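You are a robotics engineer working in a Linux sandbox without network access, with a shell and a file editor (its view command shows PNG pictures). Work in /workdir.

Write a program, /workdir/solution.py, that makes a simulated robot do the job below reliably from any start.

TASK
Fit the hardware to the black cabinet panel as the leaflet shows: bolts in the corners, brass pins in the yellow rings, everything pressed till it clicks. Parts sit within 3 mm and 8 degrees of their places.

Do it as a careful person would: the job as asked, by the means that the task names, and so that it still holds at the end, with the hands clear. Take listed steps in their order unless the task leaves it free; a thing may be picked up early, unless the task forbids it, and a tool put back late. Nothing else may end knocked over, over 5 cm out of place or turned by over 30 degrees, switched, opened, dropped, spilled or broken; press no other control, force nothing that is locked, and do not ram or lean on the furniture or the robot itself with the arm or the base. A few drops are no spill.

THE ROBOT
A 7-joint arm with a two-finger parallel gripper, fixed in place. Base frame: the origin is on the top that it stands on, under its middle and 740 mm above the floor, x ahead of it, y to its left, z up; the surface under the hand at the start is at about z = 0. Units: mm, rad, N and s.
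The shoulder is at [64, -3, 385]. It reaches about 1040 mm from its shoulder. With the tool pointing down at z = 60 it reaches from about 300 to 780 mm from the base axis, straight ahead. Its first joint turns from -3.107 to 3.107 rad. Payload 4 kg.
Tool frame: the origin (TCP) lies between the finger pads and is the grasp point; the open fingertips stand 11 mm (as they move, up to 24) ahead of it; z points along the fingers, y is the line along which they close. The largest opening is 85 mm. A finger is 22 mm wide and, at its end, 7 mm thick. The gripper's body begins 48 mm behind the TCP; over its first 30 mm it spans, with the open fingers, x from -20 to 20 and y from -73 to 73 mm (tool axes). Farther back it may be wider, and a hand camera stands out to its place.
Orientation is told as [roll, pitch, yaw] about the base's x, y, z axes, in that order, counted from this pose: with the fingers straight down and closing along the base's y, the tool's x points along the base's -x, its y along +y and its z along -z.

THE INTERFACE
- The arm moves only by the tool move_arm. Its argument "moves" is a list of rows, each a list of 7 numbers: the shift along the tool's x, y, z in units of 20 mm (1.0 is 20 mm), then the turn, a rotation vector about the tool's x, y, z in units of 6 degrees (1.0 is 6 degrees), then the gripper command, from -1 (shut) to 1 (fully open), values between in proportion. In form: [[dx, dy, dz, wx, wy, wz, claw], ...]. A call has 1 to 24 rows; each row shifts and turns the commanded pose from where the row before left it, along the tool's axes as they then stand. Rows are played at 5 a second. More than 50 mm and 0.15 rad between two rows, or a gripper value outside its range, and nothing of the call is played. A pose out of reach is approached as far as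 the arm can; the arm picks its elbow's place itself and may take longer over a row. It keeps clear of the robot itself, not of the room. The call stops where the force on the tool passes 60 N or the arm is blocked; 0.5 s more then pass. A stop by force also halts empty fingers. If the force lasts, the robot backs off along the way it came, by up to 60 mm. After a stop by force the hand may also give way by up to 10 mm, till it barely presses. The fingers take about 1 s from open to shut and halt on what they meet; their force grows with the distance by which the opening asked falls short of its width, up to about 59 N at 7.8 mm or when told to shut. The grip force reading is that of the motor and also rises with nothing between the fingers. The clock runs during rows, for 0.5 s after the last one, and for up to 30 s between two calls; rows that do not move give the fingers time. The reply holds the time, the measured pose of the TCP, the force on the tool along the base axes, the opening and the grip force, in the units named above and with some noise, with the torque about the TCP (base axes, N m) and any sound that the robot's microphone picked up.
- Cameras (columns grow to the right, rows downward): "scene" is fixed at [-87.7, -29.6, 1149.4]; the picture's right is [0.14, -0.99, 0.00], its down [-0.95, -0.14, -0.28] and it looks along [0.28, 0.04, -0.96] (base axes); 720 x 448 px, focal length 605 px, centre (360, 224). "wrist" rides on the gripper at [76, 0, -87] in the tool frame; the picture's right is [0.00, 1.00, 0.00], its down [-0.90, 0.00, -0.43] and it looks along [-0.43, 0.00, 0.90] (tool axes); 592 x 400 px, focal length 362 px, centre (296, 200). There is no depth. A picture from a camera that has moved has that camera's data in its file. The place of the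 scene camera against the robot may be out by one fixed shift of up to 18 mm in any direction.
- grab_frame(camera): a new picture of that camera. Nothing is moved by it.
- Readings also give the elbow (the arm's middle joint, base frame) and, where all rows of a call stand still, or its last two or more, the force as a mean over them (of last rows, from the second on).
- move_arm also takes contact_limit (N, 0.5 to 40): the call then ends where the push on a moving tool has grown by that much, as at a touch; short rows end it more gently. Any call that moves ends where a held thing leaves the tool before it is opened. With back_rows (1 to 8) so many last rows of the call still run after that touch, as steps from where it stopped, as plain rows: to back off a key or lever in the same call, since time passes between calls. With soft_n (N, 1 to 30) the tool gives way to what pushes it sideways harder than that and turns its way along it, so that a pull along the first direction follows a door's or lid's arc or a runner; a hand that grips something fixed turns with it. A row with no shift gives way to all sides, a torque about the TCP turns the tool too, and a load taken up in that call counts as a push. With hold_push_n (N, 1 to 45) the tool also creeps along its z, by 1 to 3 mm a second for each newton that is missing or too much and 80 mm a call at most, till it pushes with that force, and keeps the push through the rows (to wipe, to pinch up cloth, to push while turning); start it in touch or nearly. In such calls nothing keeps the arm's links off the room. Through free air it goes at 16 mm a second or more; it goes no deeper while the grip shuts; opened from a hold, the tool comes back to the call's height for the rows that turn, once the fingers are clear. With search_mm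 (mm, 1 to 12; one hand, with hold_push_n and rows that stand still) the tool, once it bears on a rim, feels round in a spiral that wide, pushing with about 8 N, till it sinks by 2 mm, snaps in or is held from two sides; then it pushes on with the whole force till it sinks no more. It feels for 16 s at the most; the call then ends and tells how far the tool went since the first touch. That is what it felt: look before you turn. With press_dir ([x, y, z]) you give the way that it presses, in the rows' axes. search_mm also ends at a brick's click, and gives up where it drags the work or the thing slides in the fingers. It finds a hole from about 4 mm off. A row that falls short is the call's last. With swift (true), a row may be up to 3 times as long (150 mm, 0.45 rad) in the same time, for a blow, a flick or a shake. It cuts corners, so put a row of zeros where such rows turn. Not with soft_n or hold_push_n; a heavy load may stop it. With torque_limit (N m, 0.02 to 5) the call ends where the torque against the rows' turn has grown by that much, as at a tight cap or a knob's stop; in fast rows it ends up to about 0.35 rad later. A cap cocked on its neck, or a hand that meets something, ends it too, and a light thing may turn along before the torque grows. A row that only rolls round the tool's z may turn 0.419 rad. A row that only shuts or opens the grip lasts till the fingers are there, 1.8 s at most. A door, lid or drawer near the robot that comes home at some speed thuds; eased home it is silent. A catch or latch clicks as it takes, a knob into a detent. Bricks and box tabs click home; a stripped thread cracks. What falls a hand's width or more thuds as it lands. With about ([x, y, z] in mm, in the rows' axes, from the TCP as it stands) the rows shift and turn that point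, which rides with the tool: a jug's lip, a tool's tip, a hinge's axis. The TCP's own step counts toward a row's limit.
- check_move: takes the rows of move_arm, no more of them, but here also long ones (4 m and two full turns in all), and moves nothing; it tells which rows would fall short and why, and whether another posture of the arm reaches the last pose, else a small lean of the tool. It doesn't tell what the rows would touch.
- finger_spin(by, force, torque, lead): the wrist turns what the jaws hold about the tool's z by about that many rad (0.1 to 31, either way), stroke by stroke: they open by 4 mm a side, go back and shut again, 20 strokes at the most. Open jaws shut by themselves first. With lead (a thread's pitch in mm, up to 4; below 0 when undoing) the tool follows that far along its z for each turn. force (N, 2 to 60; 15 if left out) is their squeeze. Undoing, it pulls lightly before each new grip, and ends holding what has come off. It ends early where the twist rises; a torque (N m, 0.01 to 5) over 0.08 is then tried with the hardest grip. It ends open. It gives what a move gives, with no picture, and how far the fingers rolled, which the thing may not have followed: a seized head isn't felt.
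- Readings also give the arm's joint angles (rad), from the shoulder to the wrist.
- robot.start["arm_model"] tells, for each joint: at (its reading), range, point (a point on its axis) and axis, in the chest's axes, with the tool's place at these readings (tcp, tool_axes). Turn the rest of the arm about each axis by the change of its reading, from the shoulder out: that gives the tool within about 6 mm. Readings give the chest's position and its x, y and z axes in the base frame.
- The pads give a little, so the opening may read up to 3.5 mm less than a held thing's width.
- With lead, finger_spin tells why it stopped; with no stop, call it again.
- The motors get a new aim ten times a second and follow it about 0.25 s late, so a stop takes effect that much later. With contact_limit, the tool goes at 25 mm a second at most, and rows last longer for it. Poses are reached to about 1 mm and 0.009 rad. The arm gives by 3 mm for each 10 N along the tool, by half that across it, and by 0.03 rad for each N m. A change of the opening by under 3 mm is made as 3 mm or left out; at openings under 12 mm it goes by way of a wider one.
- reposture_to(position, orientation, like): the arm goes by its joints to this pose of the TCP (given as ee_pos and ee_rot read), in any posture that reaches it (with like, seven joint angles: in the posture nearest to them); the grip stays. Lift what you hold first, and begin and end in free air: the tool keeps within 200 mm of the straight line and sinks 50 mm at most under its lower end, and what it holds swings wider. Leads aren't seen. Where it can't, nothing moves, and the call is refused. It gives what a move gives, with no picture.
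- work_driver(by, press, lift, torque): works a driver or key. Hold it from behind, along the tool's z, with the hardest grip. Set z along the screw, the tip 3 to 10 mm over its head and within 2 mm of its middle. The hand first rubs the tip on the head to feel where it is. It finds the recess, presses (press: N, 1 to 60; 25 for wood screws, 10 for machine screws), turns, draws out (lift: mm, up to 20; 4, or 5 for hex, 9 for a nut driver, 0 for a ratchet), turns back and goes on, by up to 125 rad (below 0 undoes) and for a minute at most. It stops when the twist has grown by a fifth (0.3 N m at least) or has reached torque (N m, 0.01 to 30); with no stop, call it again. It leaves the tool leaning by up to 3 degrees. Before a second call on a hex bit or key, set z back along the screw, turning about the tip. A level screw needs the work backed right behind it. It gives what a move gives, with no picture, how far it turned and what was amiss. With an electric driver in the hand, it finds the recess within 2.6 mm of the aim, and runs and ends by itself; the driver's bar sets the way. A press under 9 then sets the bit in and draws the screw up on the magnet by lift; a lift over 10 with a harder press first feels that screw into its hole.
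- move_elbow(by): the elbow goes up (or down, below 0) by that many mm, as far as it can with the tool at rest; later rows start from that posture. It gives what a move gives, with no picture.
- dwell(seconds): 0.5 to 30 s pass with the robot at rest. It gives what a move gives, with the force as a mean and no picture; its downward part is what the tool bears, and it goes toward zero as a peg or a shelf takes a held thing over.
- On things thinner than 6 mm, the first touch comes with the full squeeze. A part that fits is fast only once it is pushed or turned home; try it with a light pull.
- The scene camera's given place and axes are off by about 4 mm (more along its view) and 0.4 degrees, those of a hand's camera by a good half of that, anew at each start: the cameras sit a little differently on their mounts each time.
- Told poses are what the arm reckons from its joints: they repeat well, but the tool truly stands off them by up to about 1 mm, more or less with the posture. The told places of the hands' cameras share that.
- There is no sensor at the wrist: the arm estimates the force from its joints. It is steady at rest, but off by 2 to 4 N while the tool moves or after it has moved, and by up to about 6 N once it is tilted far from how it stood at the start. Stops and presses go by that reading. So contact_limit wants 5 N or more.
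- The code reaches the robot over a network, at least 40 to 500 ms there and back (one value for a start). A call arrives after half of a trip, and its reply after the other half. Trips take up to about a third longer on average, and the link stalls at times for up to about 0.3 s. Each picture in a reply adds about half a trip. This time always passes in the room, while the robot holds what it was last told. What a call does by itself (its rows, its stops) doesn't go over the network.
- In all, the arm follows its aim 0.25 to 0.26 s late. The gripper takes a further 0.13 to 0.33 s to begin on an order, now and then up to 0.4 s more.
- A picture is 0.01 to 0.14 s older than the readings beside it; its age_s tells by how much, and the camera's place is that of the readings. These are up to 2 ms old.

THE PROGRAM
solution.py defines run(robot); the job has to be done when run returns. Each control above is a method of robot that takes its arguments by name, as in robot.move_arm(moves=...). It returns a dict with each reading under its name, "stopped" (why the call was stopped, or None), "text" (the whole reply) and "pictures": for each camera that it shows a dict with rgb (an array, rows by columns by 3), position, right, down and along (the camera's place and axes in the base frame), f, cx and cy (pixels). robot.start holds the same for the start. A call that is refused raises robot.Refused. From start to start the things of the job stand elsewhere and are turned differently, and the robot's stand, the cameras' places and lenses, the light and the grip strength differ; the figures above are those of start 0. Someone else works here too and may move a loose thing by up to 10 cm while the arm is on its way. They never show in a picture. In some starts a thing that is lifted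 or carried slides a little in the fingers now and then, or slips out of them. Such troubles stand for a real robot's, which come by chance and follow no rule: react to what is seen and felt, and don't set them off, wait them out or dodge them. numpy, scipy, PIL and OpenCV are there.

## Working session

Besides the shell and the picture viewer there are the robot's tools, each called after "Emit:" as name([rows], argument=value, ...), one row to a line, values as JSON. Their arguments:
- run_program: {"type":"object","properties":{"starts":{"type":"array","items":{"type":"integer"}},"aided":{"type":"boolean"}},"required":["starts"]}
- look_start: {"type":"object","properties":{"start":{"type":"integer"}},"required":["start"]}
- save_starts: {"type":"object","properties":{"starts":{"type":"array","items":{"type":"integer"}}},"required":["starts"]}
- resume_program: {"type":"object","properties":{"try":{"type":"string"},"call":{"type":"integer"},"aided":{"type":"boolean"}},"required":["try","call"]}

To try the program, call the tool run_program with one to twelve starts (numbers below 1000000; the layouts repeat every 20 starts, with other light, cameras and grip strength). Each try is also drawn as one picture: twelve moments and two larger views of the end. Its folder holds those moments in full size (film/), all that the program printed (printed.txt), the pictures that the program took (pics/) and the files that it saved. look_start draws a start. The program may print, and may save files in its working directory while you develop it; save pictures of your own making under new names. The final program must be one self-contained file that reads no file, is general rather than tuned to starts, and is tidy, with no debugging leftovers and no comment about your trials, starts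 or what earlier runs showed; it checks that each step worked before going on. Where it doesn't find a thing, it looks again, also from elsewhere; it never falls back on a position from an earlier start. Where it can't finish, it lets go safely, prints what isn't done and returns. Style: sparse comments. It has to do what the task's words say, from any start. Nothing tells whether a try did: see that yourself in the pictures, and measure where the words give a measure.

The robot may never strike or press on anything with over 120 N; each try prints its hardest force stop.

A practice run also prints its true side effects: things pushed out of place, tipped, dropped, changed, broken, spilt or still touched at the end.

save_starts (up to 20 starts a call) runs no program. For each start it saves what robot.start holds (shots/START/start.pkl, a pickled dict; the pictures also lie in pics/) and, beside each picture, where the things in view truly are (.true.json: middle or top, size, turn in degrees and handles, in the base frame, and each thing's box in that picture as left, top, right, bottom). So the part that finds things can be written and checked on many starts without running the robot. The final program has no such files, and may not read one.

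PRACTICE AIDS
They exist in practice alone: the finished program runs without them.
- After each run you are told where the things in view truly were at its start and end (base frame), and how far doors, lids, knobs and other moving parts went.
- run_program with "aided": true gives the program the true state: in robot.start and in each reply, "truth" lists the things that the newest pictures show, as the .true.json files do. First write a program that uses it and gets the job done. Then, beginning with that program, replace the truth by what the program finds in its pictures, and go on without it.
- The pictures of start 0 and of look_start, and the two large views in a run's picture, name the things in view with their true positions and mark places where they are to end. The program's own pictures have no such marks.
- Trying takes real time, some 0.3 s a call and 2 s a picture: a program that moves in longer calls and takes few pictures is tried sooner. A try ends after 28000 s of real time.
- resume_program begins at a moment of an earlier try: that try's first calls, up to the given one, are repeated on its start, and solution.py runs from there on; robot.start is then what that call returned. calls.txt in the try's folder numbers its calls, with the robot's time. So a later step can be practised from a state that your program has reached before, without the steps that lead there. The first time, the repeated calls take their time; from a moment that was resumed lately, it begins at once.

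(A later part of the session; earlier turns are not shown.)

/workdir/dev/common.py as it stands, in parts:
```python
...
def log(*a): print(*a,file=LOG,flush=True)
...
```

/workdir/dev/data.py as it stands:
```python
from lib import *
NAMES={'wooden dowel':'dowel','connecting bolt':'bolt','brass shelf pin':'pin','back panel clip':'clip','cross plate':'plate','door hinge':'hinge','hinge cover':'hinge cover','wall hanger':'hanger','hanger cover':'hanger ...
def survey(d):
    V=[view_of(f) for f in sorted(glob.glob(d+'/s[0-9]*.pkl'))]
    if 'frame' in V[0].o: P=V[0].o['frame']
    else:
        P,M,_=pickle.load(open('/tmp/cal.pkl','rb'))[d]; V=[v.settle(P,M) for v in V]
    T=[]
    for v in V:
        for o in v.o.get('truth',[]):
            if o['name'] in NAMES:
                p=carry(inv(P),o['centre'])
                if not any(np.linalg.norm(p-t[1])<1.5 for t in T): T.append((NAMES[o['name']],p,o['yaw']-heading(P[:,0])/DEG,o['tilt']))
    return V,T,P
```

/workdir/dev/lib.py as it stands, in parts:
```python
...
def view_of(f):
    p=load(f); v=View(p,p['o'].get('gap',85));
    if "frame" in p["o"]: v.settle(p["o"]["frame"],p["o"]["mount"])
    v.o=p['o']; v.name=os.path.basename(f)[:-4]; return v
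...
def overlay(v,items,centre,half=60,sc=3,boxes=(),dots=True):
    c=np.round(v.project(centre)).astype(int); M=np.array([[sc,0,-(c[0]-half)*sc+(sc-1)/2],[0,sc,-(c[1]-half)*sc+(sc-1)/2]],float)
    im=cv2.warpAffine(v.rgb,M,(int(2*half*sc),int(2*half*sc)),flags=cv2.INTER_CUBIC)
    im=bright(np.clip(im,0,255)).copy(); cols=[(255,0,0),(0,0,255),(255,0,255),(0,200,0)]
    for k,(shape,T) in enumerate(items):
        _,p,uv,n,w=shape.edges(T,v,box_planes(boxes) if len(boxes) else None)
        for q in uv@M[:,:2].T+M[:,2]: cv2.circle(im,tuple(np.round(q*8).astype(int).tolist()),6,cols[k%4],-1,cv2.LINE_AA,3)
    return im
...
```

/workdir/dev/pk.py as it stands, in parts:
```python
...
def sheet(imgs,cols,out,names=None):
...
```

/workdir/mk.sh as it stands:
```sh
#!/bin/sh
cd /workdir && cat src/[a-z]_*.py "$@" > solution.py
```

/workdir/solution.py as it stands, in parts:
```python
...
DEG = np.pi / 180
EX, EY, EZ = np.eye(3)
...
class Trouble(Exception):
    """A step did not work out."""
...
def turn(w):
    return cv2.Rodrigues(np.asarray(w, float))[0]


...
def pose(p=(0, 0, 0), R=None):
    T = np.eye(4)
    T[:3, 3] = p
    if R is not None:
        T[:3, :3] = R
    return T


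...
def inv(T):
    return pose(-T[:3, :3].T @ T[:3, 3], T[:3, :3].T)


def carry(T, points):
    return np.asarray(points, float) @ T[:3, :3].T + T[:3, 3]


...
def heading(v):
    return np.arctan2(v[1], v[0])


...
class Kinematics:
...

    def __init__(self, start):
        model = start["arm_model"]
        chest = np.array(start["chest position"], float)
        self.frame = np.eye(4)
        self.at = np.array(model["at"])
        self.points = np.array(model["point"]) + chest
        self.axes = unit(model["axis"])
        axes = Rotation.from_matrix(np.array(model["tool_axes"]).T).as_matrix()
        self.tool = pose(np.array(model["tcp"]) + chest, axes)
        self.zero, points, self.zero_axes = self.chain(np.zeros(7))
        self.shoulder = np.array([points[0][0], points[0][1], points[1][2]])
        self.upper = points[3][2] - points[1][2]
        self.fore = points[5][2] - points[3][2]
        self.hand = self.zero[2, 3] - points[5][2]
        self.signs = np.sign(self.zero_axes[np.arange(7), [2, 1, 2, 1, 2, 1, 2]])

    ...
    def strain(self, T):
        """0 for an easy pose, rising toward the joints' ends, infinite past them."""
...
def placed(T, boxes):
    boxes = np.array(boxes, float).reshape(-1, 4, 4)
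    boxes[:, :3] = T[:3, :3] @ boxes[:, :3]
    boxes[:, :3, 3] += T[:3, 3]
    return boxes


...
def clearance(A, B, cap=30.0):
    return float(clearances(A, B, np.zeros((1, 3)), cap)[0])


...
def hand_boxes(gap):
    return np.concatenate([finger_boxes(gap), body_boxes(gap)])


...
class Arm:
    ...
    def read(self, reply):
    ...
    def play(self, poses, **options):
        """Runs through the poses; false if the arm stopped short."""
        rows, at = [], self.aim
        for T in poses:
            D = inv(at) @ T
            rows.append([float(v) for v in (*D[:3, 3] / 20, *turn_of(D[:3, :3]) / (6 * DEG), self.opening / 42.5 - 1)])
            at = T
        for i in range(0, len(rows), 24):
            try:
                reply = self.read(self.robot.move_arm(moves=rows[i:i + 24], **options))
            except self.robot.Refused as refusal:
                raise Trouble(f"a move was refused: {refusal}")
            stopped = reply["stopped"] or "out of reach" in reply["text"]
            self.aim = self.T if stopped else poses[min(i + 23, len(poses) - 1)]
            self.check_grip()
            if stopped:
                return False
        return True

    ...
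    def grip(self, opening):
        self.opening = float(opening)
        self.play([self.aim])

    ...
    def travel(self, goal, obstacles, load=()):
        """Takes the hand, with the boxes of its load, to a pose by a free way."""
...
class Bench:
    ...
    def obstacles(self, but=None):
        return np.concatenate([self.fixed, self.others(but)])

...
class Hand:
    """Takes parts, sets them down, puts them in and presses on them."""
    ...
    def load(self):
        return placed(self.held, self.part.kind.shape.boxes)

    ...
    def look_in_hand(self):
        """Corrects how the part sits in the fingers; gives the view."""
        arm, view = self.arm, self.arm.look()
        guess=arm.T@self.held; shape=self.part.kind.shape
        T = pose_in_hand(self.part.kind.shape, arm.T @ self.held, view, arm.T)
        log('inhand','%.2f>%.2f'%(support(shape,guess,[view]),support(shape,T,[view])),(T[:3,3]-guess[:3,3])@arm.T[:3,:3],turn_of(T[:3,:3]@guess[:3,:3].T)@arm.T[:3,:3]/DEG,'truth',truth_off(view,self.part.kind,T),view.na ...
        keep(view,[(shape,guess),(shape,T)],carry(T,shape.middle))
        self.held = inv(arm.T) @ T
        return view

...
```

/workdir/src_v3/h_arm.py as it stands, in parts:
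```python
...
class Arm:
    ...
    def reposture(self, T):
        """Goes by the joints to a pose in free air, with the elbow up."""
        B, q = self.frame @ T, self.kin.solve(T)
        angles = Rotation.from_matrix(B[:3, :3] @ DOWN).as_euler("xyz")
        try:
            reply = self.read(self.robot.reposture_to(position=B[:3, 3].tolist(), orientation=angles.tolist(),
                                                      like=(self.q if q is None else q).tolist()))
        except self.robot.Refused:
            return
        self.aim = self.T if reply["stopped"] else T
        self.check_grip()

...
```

Emit:
run_program(starts=[312,313,314,316,317,308], aided=true)

```text
start 312: the program ran to its end; ended at 3605 s after 2025 calls; force stops 0; side effects: none; picture: runs/025_start312/film.png
truly, at the start (base frame, mm): wooden dowel middle [185.0, 265.0, 30.0], turned -90.0 degrees; wooden dowel middle [173.0, 298.0, 19.0], turned 7.0 degrees; wooden dowel middle [346.0, 125.0, 19.0], turned -82.0 degrees; wooden dowel middle [181.0, -29.0, 19.0], turned -24.0 degrees; connecting bolt middle [245.0, 265.0, 39.0], turned -90.0 degrees; connecting bolt middle [245.0, 220.0, 39.0], turned -90.0 degrees; connecting bolt middle [245.0, 175.0, 39.0], turned -90.0 degrees; connecting bolt middle [245.0, 130.0, 39.0], turned -90.0 degrees; brass shelf pin middle [391.0, 274.0, 20.0], turned 127.0 degrees; brass shelf pin middle [155.0, 274.0, 20.0], turned 99.0 degrees; back panel clip middle [310.0, 185.0, 31.0], turned -90.0 degrees; back panel clip middle [310.0, 128.0, 31.0], turned -90.0 degrees; cross plate middle [185.0, -410.0, 27.0], turned -90.0 degrees; cross plate middle [144.0, -505.0, 25.0], turned -73.0 degrees; door hinge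 middle [301.0, -410.0, 28.0], turned -90.0 degrees; door hinge middle [305.0, -557.0, 26.0], turned -107.0 degrees
truly, at the end (base frame, mm): connecting bolt middle [402.0, -320.0, 46.0], turned 106.0 degrees; connecting bolt middle [238.0, 58.0, 45.0], turned -134.0 degrees; connecting bolt middle [402.0, 58.0, 45.0], turned -133.0 degrees; connecting bolt middle [238.0, -320.0, 46.0], turned 179.0 degrees; brass shelf pin middle [396.0, -131.0, 36.0], turned 119.0 degrees; brass shelf pin middle [237.0, -131.0, 36.0], turned -17.0 degrees; back panel clip middle [428.0, -186.0, 37.0], turned 90.0 degrees; back panel clip middle [428.0, -21.0, 37.0], turned -90.0 degrees; cross plate middle [237.0, -9.0, 33.0], turned -90.0 degrees; cross plate middle [237.0, -253.0, 33.0], turned -90.0 degrees; door hinge middle [208.0, -9.0, 43.0], turned -90.0 degrees; door hinge middle [208.0, -253.0, 43.0], turned -90.0 degrees; hinge cover middle [237.0, -253.0, 56.0], turned -90.0 degrees; hinge cover middle [237.0, -9.0, 56.0], turned 89.0 degrees; wall hanger middle [418.0, -266.0, 37.0], turned -90.0 degrees; hanger cover middle [396.0, -266.0, 43.0], turned -90.0 degrees
bolt: the part is not where it was
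bolt: the part is not where it was
pin: the fingers did not find the part
pin: the part does not go in
clip: the part is not where it was
clip: the part is not where it was
clip: the part is not where it was
bolt: the part is not where it was
All parts are fitted.

start 313: the program ran to its end; ended at 1750 s after 1235 calls; force stops 0; side effects: none; picture: runs/025_start313/film.png
truly, at the start (base frame, mm): wooden dowel middle [328.0, 467.0, 19.0], turned 8.0 degrees; wooden dowel middle [516.0, 419.0, 4.0], turned 171.0 degrees; brass shelf pin middle [465.0, 359.0, 20.0], turned 39.0 degrees; back panel clip middle [310.0, 385.0, 31.0], turned -90.0 degrees; back panel clip middle [374.0, 295.0, 22.0], turned -170.0 degrees; cross plate middle [264.0, -406.0, 10.0], turned -65.0 degrees; cross plate middle [162.0, -395.0, 10.0], turned 169.0 degrees; door hinge middle [301.0, -310.0, 28.0], turned -90.0 degrees; hinge cover middle [423.0, -210.0, 32.0], turned -90.0 degrees; wall hanger middle [402.0, 484.0, 29.0], turned -136.0 degrees; hanger cover middle [405.0, 350.0, 25.0], turned -90.0 degrees; hardware leaflet middle [589.0, 76.0, 133.0], turned -88.0 degrees; cabinet panel middle [330.0, 70.0, 24.0], turned -90.0 degrees; hardware kit board middle [305.0, 70.0, 15.0], turned -90.0 degrees
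truly, at the end (base frame, mm): wooden dowel middle [351.0, 259.0, 36.0], turned 105.0 degrees; connecting bolt middle [402.0, 258.0, 45.0], turned -147.0 degrees; brass shelf pin middle [396.0, 70.0, 36.0], turned 16.0 degrees; back panel clip middle [429.0, 180.0, 37.0], turned -90.0 degrees; door hinge middle [208.0, -52.0, 43.0], turned -90.0 degrees; hinge cover middle [238.0, 192.0, 56.0], turned -90.0 degrees; wall hanger middle [418.0, -65.0, 37.0], turned -90.0 degrees; hanger cover middle [396.0, -65.0, 43.0], turned -90.0 degrees; cabinet panel middle [330.0, 70.0, 24.0], turned -90.0 degrees; hardware kit board middle [305.0, 70.0, 15.0], turned -90.0 degrees; hardware leaflet middle [589.0, 76.0, 133.0], turned -88.0 degrees
All parts are fitted.

start 314: the program ran to its end; ended at 2757 s after 1655 calls; force stops 1, the hardest at 60 N; side effects: none; picture: runs/025_start314/film.png
truly, at the start (base frame, mm): wooden dowel middle [346.0, 526.0, 19.0], turned 60.0 degrees; wooden dowel middle [248.0, 600.0, 19.0], turned 13.0 degrees; connecting bolt middle [245.0, 565.0, 39.0], turned -90.0 degrees; connecting bolt middle [245.0, 520.0, 39.0], turned -90.0 degrees; brass shelf pin middle [383.0, 523.0, 20.0], turned -20.0 degrees; brass shelf pin middle [455.0, 481.0, 20.0], turned 48.0 degrees; back panel clip middle [310.0, 485.0, 31.0], turned -90.0 degrees; back panel clip middle [347.0, 449.0, 22.0], turned -92.0 degrees; cross plate middle [199.0, -298.0, 10.0], turned -93.0 degrees; cross plate middle [104.0, -269.0, 10.0], turned 18.0 degrees; door hinge middle [301.0, -110.0, 28.0], turned -90.0 degrees; hinge cover middle [423.0, -110.0, 32.0], turned -90.0 degrees; hinge cover middle [423.0, -210.0, 32.0],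 turned -90.0 degrees; wall hanger middle [432.0, 580.0, 29.0], turned 79.0 degrees; hanger cover middle [405.0, 450.0, 25.0], turned -90.0 degrees; hardware leaflet middle [613.0, 72.0, 133.0], turned -90.0 degrees
truly, at the end (base frame, mm): wooden dowel middle [291.0, 359.0, 36.0], turned 135.0 degrees; wooden dowel middle [351.0, 359.0, 36.0], turned -75.0 degrees; connecting bolt middle [403.0, 359.0, 46.0], turned -120.0 degrees; connecting bolt middle [238.0, 359.0, 45.0], turned -105.0 degrees; cross plate middle [238.0, 292.0, 33.0], turned 90.0 degrees; door hinge middle [209.0, 292.0, 43.0], turned -90.0 degrees; hinge cover middle [238.0, 292.0, 56.0], turned -90.0 degrees; wall hanger middle [418.0, 35.0, 37.0], turned -90.0 degrees; hanger cover middle [396.0, 35.0, 43.0], turned -90.0 degrees; hardware kit board middle [306.0, 171.0, 15.0], turned -90.0 degrees; cabinet panel middle [331.0, 170.0, 24.0], turned -90.0 degrees
dowel: the part has slipped out
dowel: there is no free way
pin: the part is not where it was
All parts are fitted.

start 316: the program ran to its end; ended at 1731 s after 1210 calls; force stops 2, the hardest at 60 N; side effects: none; picture: runs/025_start316/film.png
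truly, at the start (base frame, mm): connecting bolt middle [245.0, 265.0, 39.0], turned -90.0 degrees; connecting bolt middle [245.0, 220.0, 39.0], turned -90.0 degrees; connecting bolt middle [245.0, 175.0, 39.0], turned -90.0 degrees; connecting bolt middle [245.0, 130.0, 39.0], turned -90.0 degrees; back panel clip middle [310.0, 185.0, 31.0], turned -90.0 degrees; back panel clip middle [310.0, 128.0, 31.0], turned -90.0 degrees; cross plate middle [107.0, -519.0, 10.0], turned -133.0 degrees; cross plate middle [280.0, -602.0, 10.0], turned -40.0 degrees; door hinge middle [301.0, -410.0, 28.0], turned -90.0 degrees; door hinge middle [301.0, -510.0, 28.0], turned -90.0 degrees; hinge cover middle [423.0, -410.0, 32.0], turned -90.0 degrees; hinge cover middle [423.0, -510.0, 32.0], turned -90.0 degrees; wall hanger middle [495.0, 202.0, 14.0], turned -3.0 degrees; hanger cover middle [405.0, 150.0, 25.0], turned -90.0 degrees; hardware leaflet middle [612.0, -96.0, 133.0], turned -90.0 degrees; cabinet panel middle [330.0, -130.0, 24.0], turned -90.0 degrees
truly, at the end (base frame, mm): wooden dowel middle [350.0, -320.0, 36.0], turned -62.0 degrees; wooden dowel middle [290.0, -320.0, 36.0], turned 16.0 degrees; connecting bolt middle [238.0, 58.0, 45.0], turned -150.0 degrees; connecting bolt middle [402.0, 58.0, 45.0], turned 31.0 degrees; connecting bolt middle [238.0, -320.0, 46.0], turned 150.0 degrees; connecting bolt middle [402.0, -320.0, 45.0], turned -165.0 degrees; brass shelf pin middle [396.0, -131.0, 36.0], turned -34.0 degrees; back panel clip middle [428.0, -186.0, 37.0], turned -90.0 degrees; back panel clip middle [428.0, -21.0, 37.0], turned 90.0 degrees; cross plate middle [237.0, -9.0, 33.0], turned -90.0 degrees; cross plate middle [237.0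, -253.0, 33.0], turned -90.0 degrees; door hinge middle [208.0, -9.0, 43.0], turned -90.0 degrees; door hinge middle [208.0, -253.0, 43.0], turned -90.0 degrees; hinge cover middle [237.0, -253.0, 56.0], turned -90.0 degrees; hinge cover middle [237.0, -9.0, 56.0], turned -90.0 degrees; wall hanger middle [418.0, -266.0, 37.0], turned -90.0 degrees
All parts are fitted.

start 317: the program ran to its end; ended at 1660 s after 1194 calls; force stops 0; side effects: none; picture: runs/025_start317/film.png
truly, at the start (base frame, mm): wooden dowel middle [355.0, 256.0, 19.0], turned -3.0 degrees; brass shelf pin middle [436.0, 297.0, 20.0], turned 5.0 degrees; brass shelf pin middle [388.0, 201.0, 20.0], turned 20.0 degrees; back panel clip middle [310.0, 185.0, 31.0], turned -90.0 degrees; cross plate middle [95.0, -514.0, 10.0], turned 71.0 degrees; cross plate middle [156.0, -540.0, 25.0], turned -71.0 degrees; door hinge middle [301.0, -410.0, 28.0], turned -90.0 degrees; door hinge middle [321.0, -606.0, 11.0], turned -70.0 degrees; hinge cover middle [423.0, -410.0, 32.0], turned -90.0 degrees; hinge cover middle [423.0, -510.0, 32.0], turned -90.0 degrees; wall hanger middle [237.0, 303.0, 29.0], turned 88.0 degrees; hanger cover middle [405.0, 150.0, 25.0], turned -90.0 degrees
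truly, at the end (base frame, mm): connecting bolt middle [239.0, 58.0, 45.0], turned -150.0 degrees; brass shelf pin middle [238.0, -131.0, 36.0], turned -45.0 degrees; brass shelf pin middle [397.0, -131.0, 36.0], turned 130.0 degrees; back panel clip middle [429.0, -21.0, 37.0], turned 90.0 degrees; back panel clip middle [428.0, -186.0, 37.0], turned 90.0 degrees; cross plate middle [237.0, -253.0, 33.0], turned 90.0 degrees; cross plate middle [238.0, -9.0, 33.0], turned -90.0 degrees; door hinge middle [209.0, -9.0, 43.0], turned -90.0 degrees; door hinge middle [208.0, -252.0, 43.0], turned -90.0 degrees; hinge cover middle [237.0, -253.0, 56.0], turned 90.0 degrees; hinge cover middle [238.0, -9.0, 56.0], turned 90.0 degrees; hanger cover middle [396.0, -266.0, 43.0], turned -90.0 degrees; cabinet panel middle [331.0, -131.0, 24.0], turned -90.0 degrees; hardware kit board middle [305.0, -130.0, 15.0], turned -90.0 degrees; hardware leaflet middle [608.0, -151.0, 133.0], turned -91.0 degrees
dowel: the part has slipped out
pin: the part has slipped out
plate: the part has slipped out
hinge: the part has slipped out
All parts are fitted.

start 308: the program ran to its end; ended at 2204 s after 1424 calls; force stops 1, the hardest at 60 N; side effects: none; picture: runs/025_start308/film.png
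truly, at the start (base frame, mm): connecting bolt middle [245.0, 265.0, 39.0], turned -90.0 degrees; connecting bolt middle [245.0, 220.0, 39.0], turned -90.0 degrees; connecting bolt middle [245.0, 175.0, 39.0], turned -90.0 degrees; connecting bolt middle [245.0, 130.0, 39.0], turned -90.0 degrees; back panel clip middle [342.0, 188.0, 22.0], turned -102.0 degrees; back panel clip middle [344.0, 120.0, 22.0], turned -45.0 degrees; cross plate middle [185.0, -410.0, 27.0], turned -90.0 degrees; cross plate middle [305.0, -585.0, 21.0], turned 47.0 degrees; door hinge middle [282.0, -439.0, 26.0], turned 44.0 degrees; door hinge middle [169.0, -597.0, 11.0], turned 64.0 degrees; hinge cover middle [423.0, -410.0, 32.0], turned -90.0 degrees; hinge cover middle [423.0, -510.0, 32.0], turned -90.0 degrees; wall hanger middle [460.0, 270.0, 32.0], turned 67.0 degrees; hanger cover middle [405.0, 150.0, 25.0], turned -90.0 degrees; hardware leaflet middle [598.0, -117.0, 133.0], turned -93.0 degrees; cabinet panel middle [330.0, -130.0, 24.0], turned -90.0 degrees
truly, at the end (base frame, mm): connecting bolt middle [239.0, 58.0, 45.0], turned -120.0 degrees; connecting bolt middle [239.0, -320.0, 45.0], turned 151.0 degrees; connecting bolt middle [403.0, -320.0, 45.0], turned -164.0 degrees; brass shelf pin middle [238.0, -131.0, 36.0], turned 110.0 degrees; brass shelf pin middle [397.0, -131.0, 36.0], turned -44.0 degrees; back panel clip middle [429.0, -186.0, 37.0], turned 90.0 degrees; cross plate middle [238.0, -9.0, 33.0], turned -90.0 degrees; cross plate middle [238.0, -253.0, 33.0], turned 90.0 degrees; door hinge middle [209.0, -9.0, 43.0], turned -90.0 degrees; door hinge middle [209.0, -252.0, 43.0], turned -90.0 degrees; hinge cover middle [238.0, -253.0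, 56.0], turned -90.0 degrees; hinge cover middle [238.0, -9.0, 56.0], turned -91.0 degrees; wall hanger middle [418.0, -266.0, 37.0], turned -90.0 degrees; hanger cover middle [397.0, -266.0, 43.0], turned -90.0 degrees; cabinet panel middle [331.0, -131.0, 24.0], turned -90.0 degrees; hardware kit board middle [305.0, -130.0, 15.0], turned -90.0 degrees
bolt: the part is not where it was
All parts are fitted.
```

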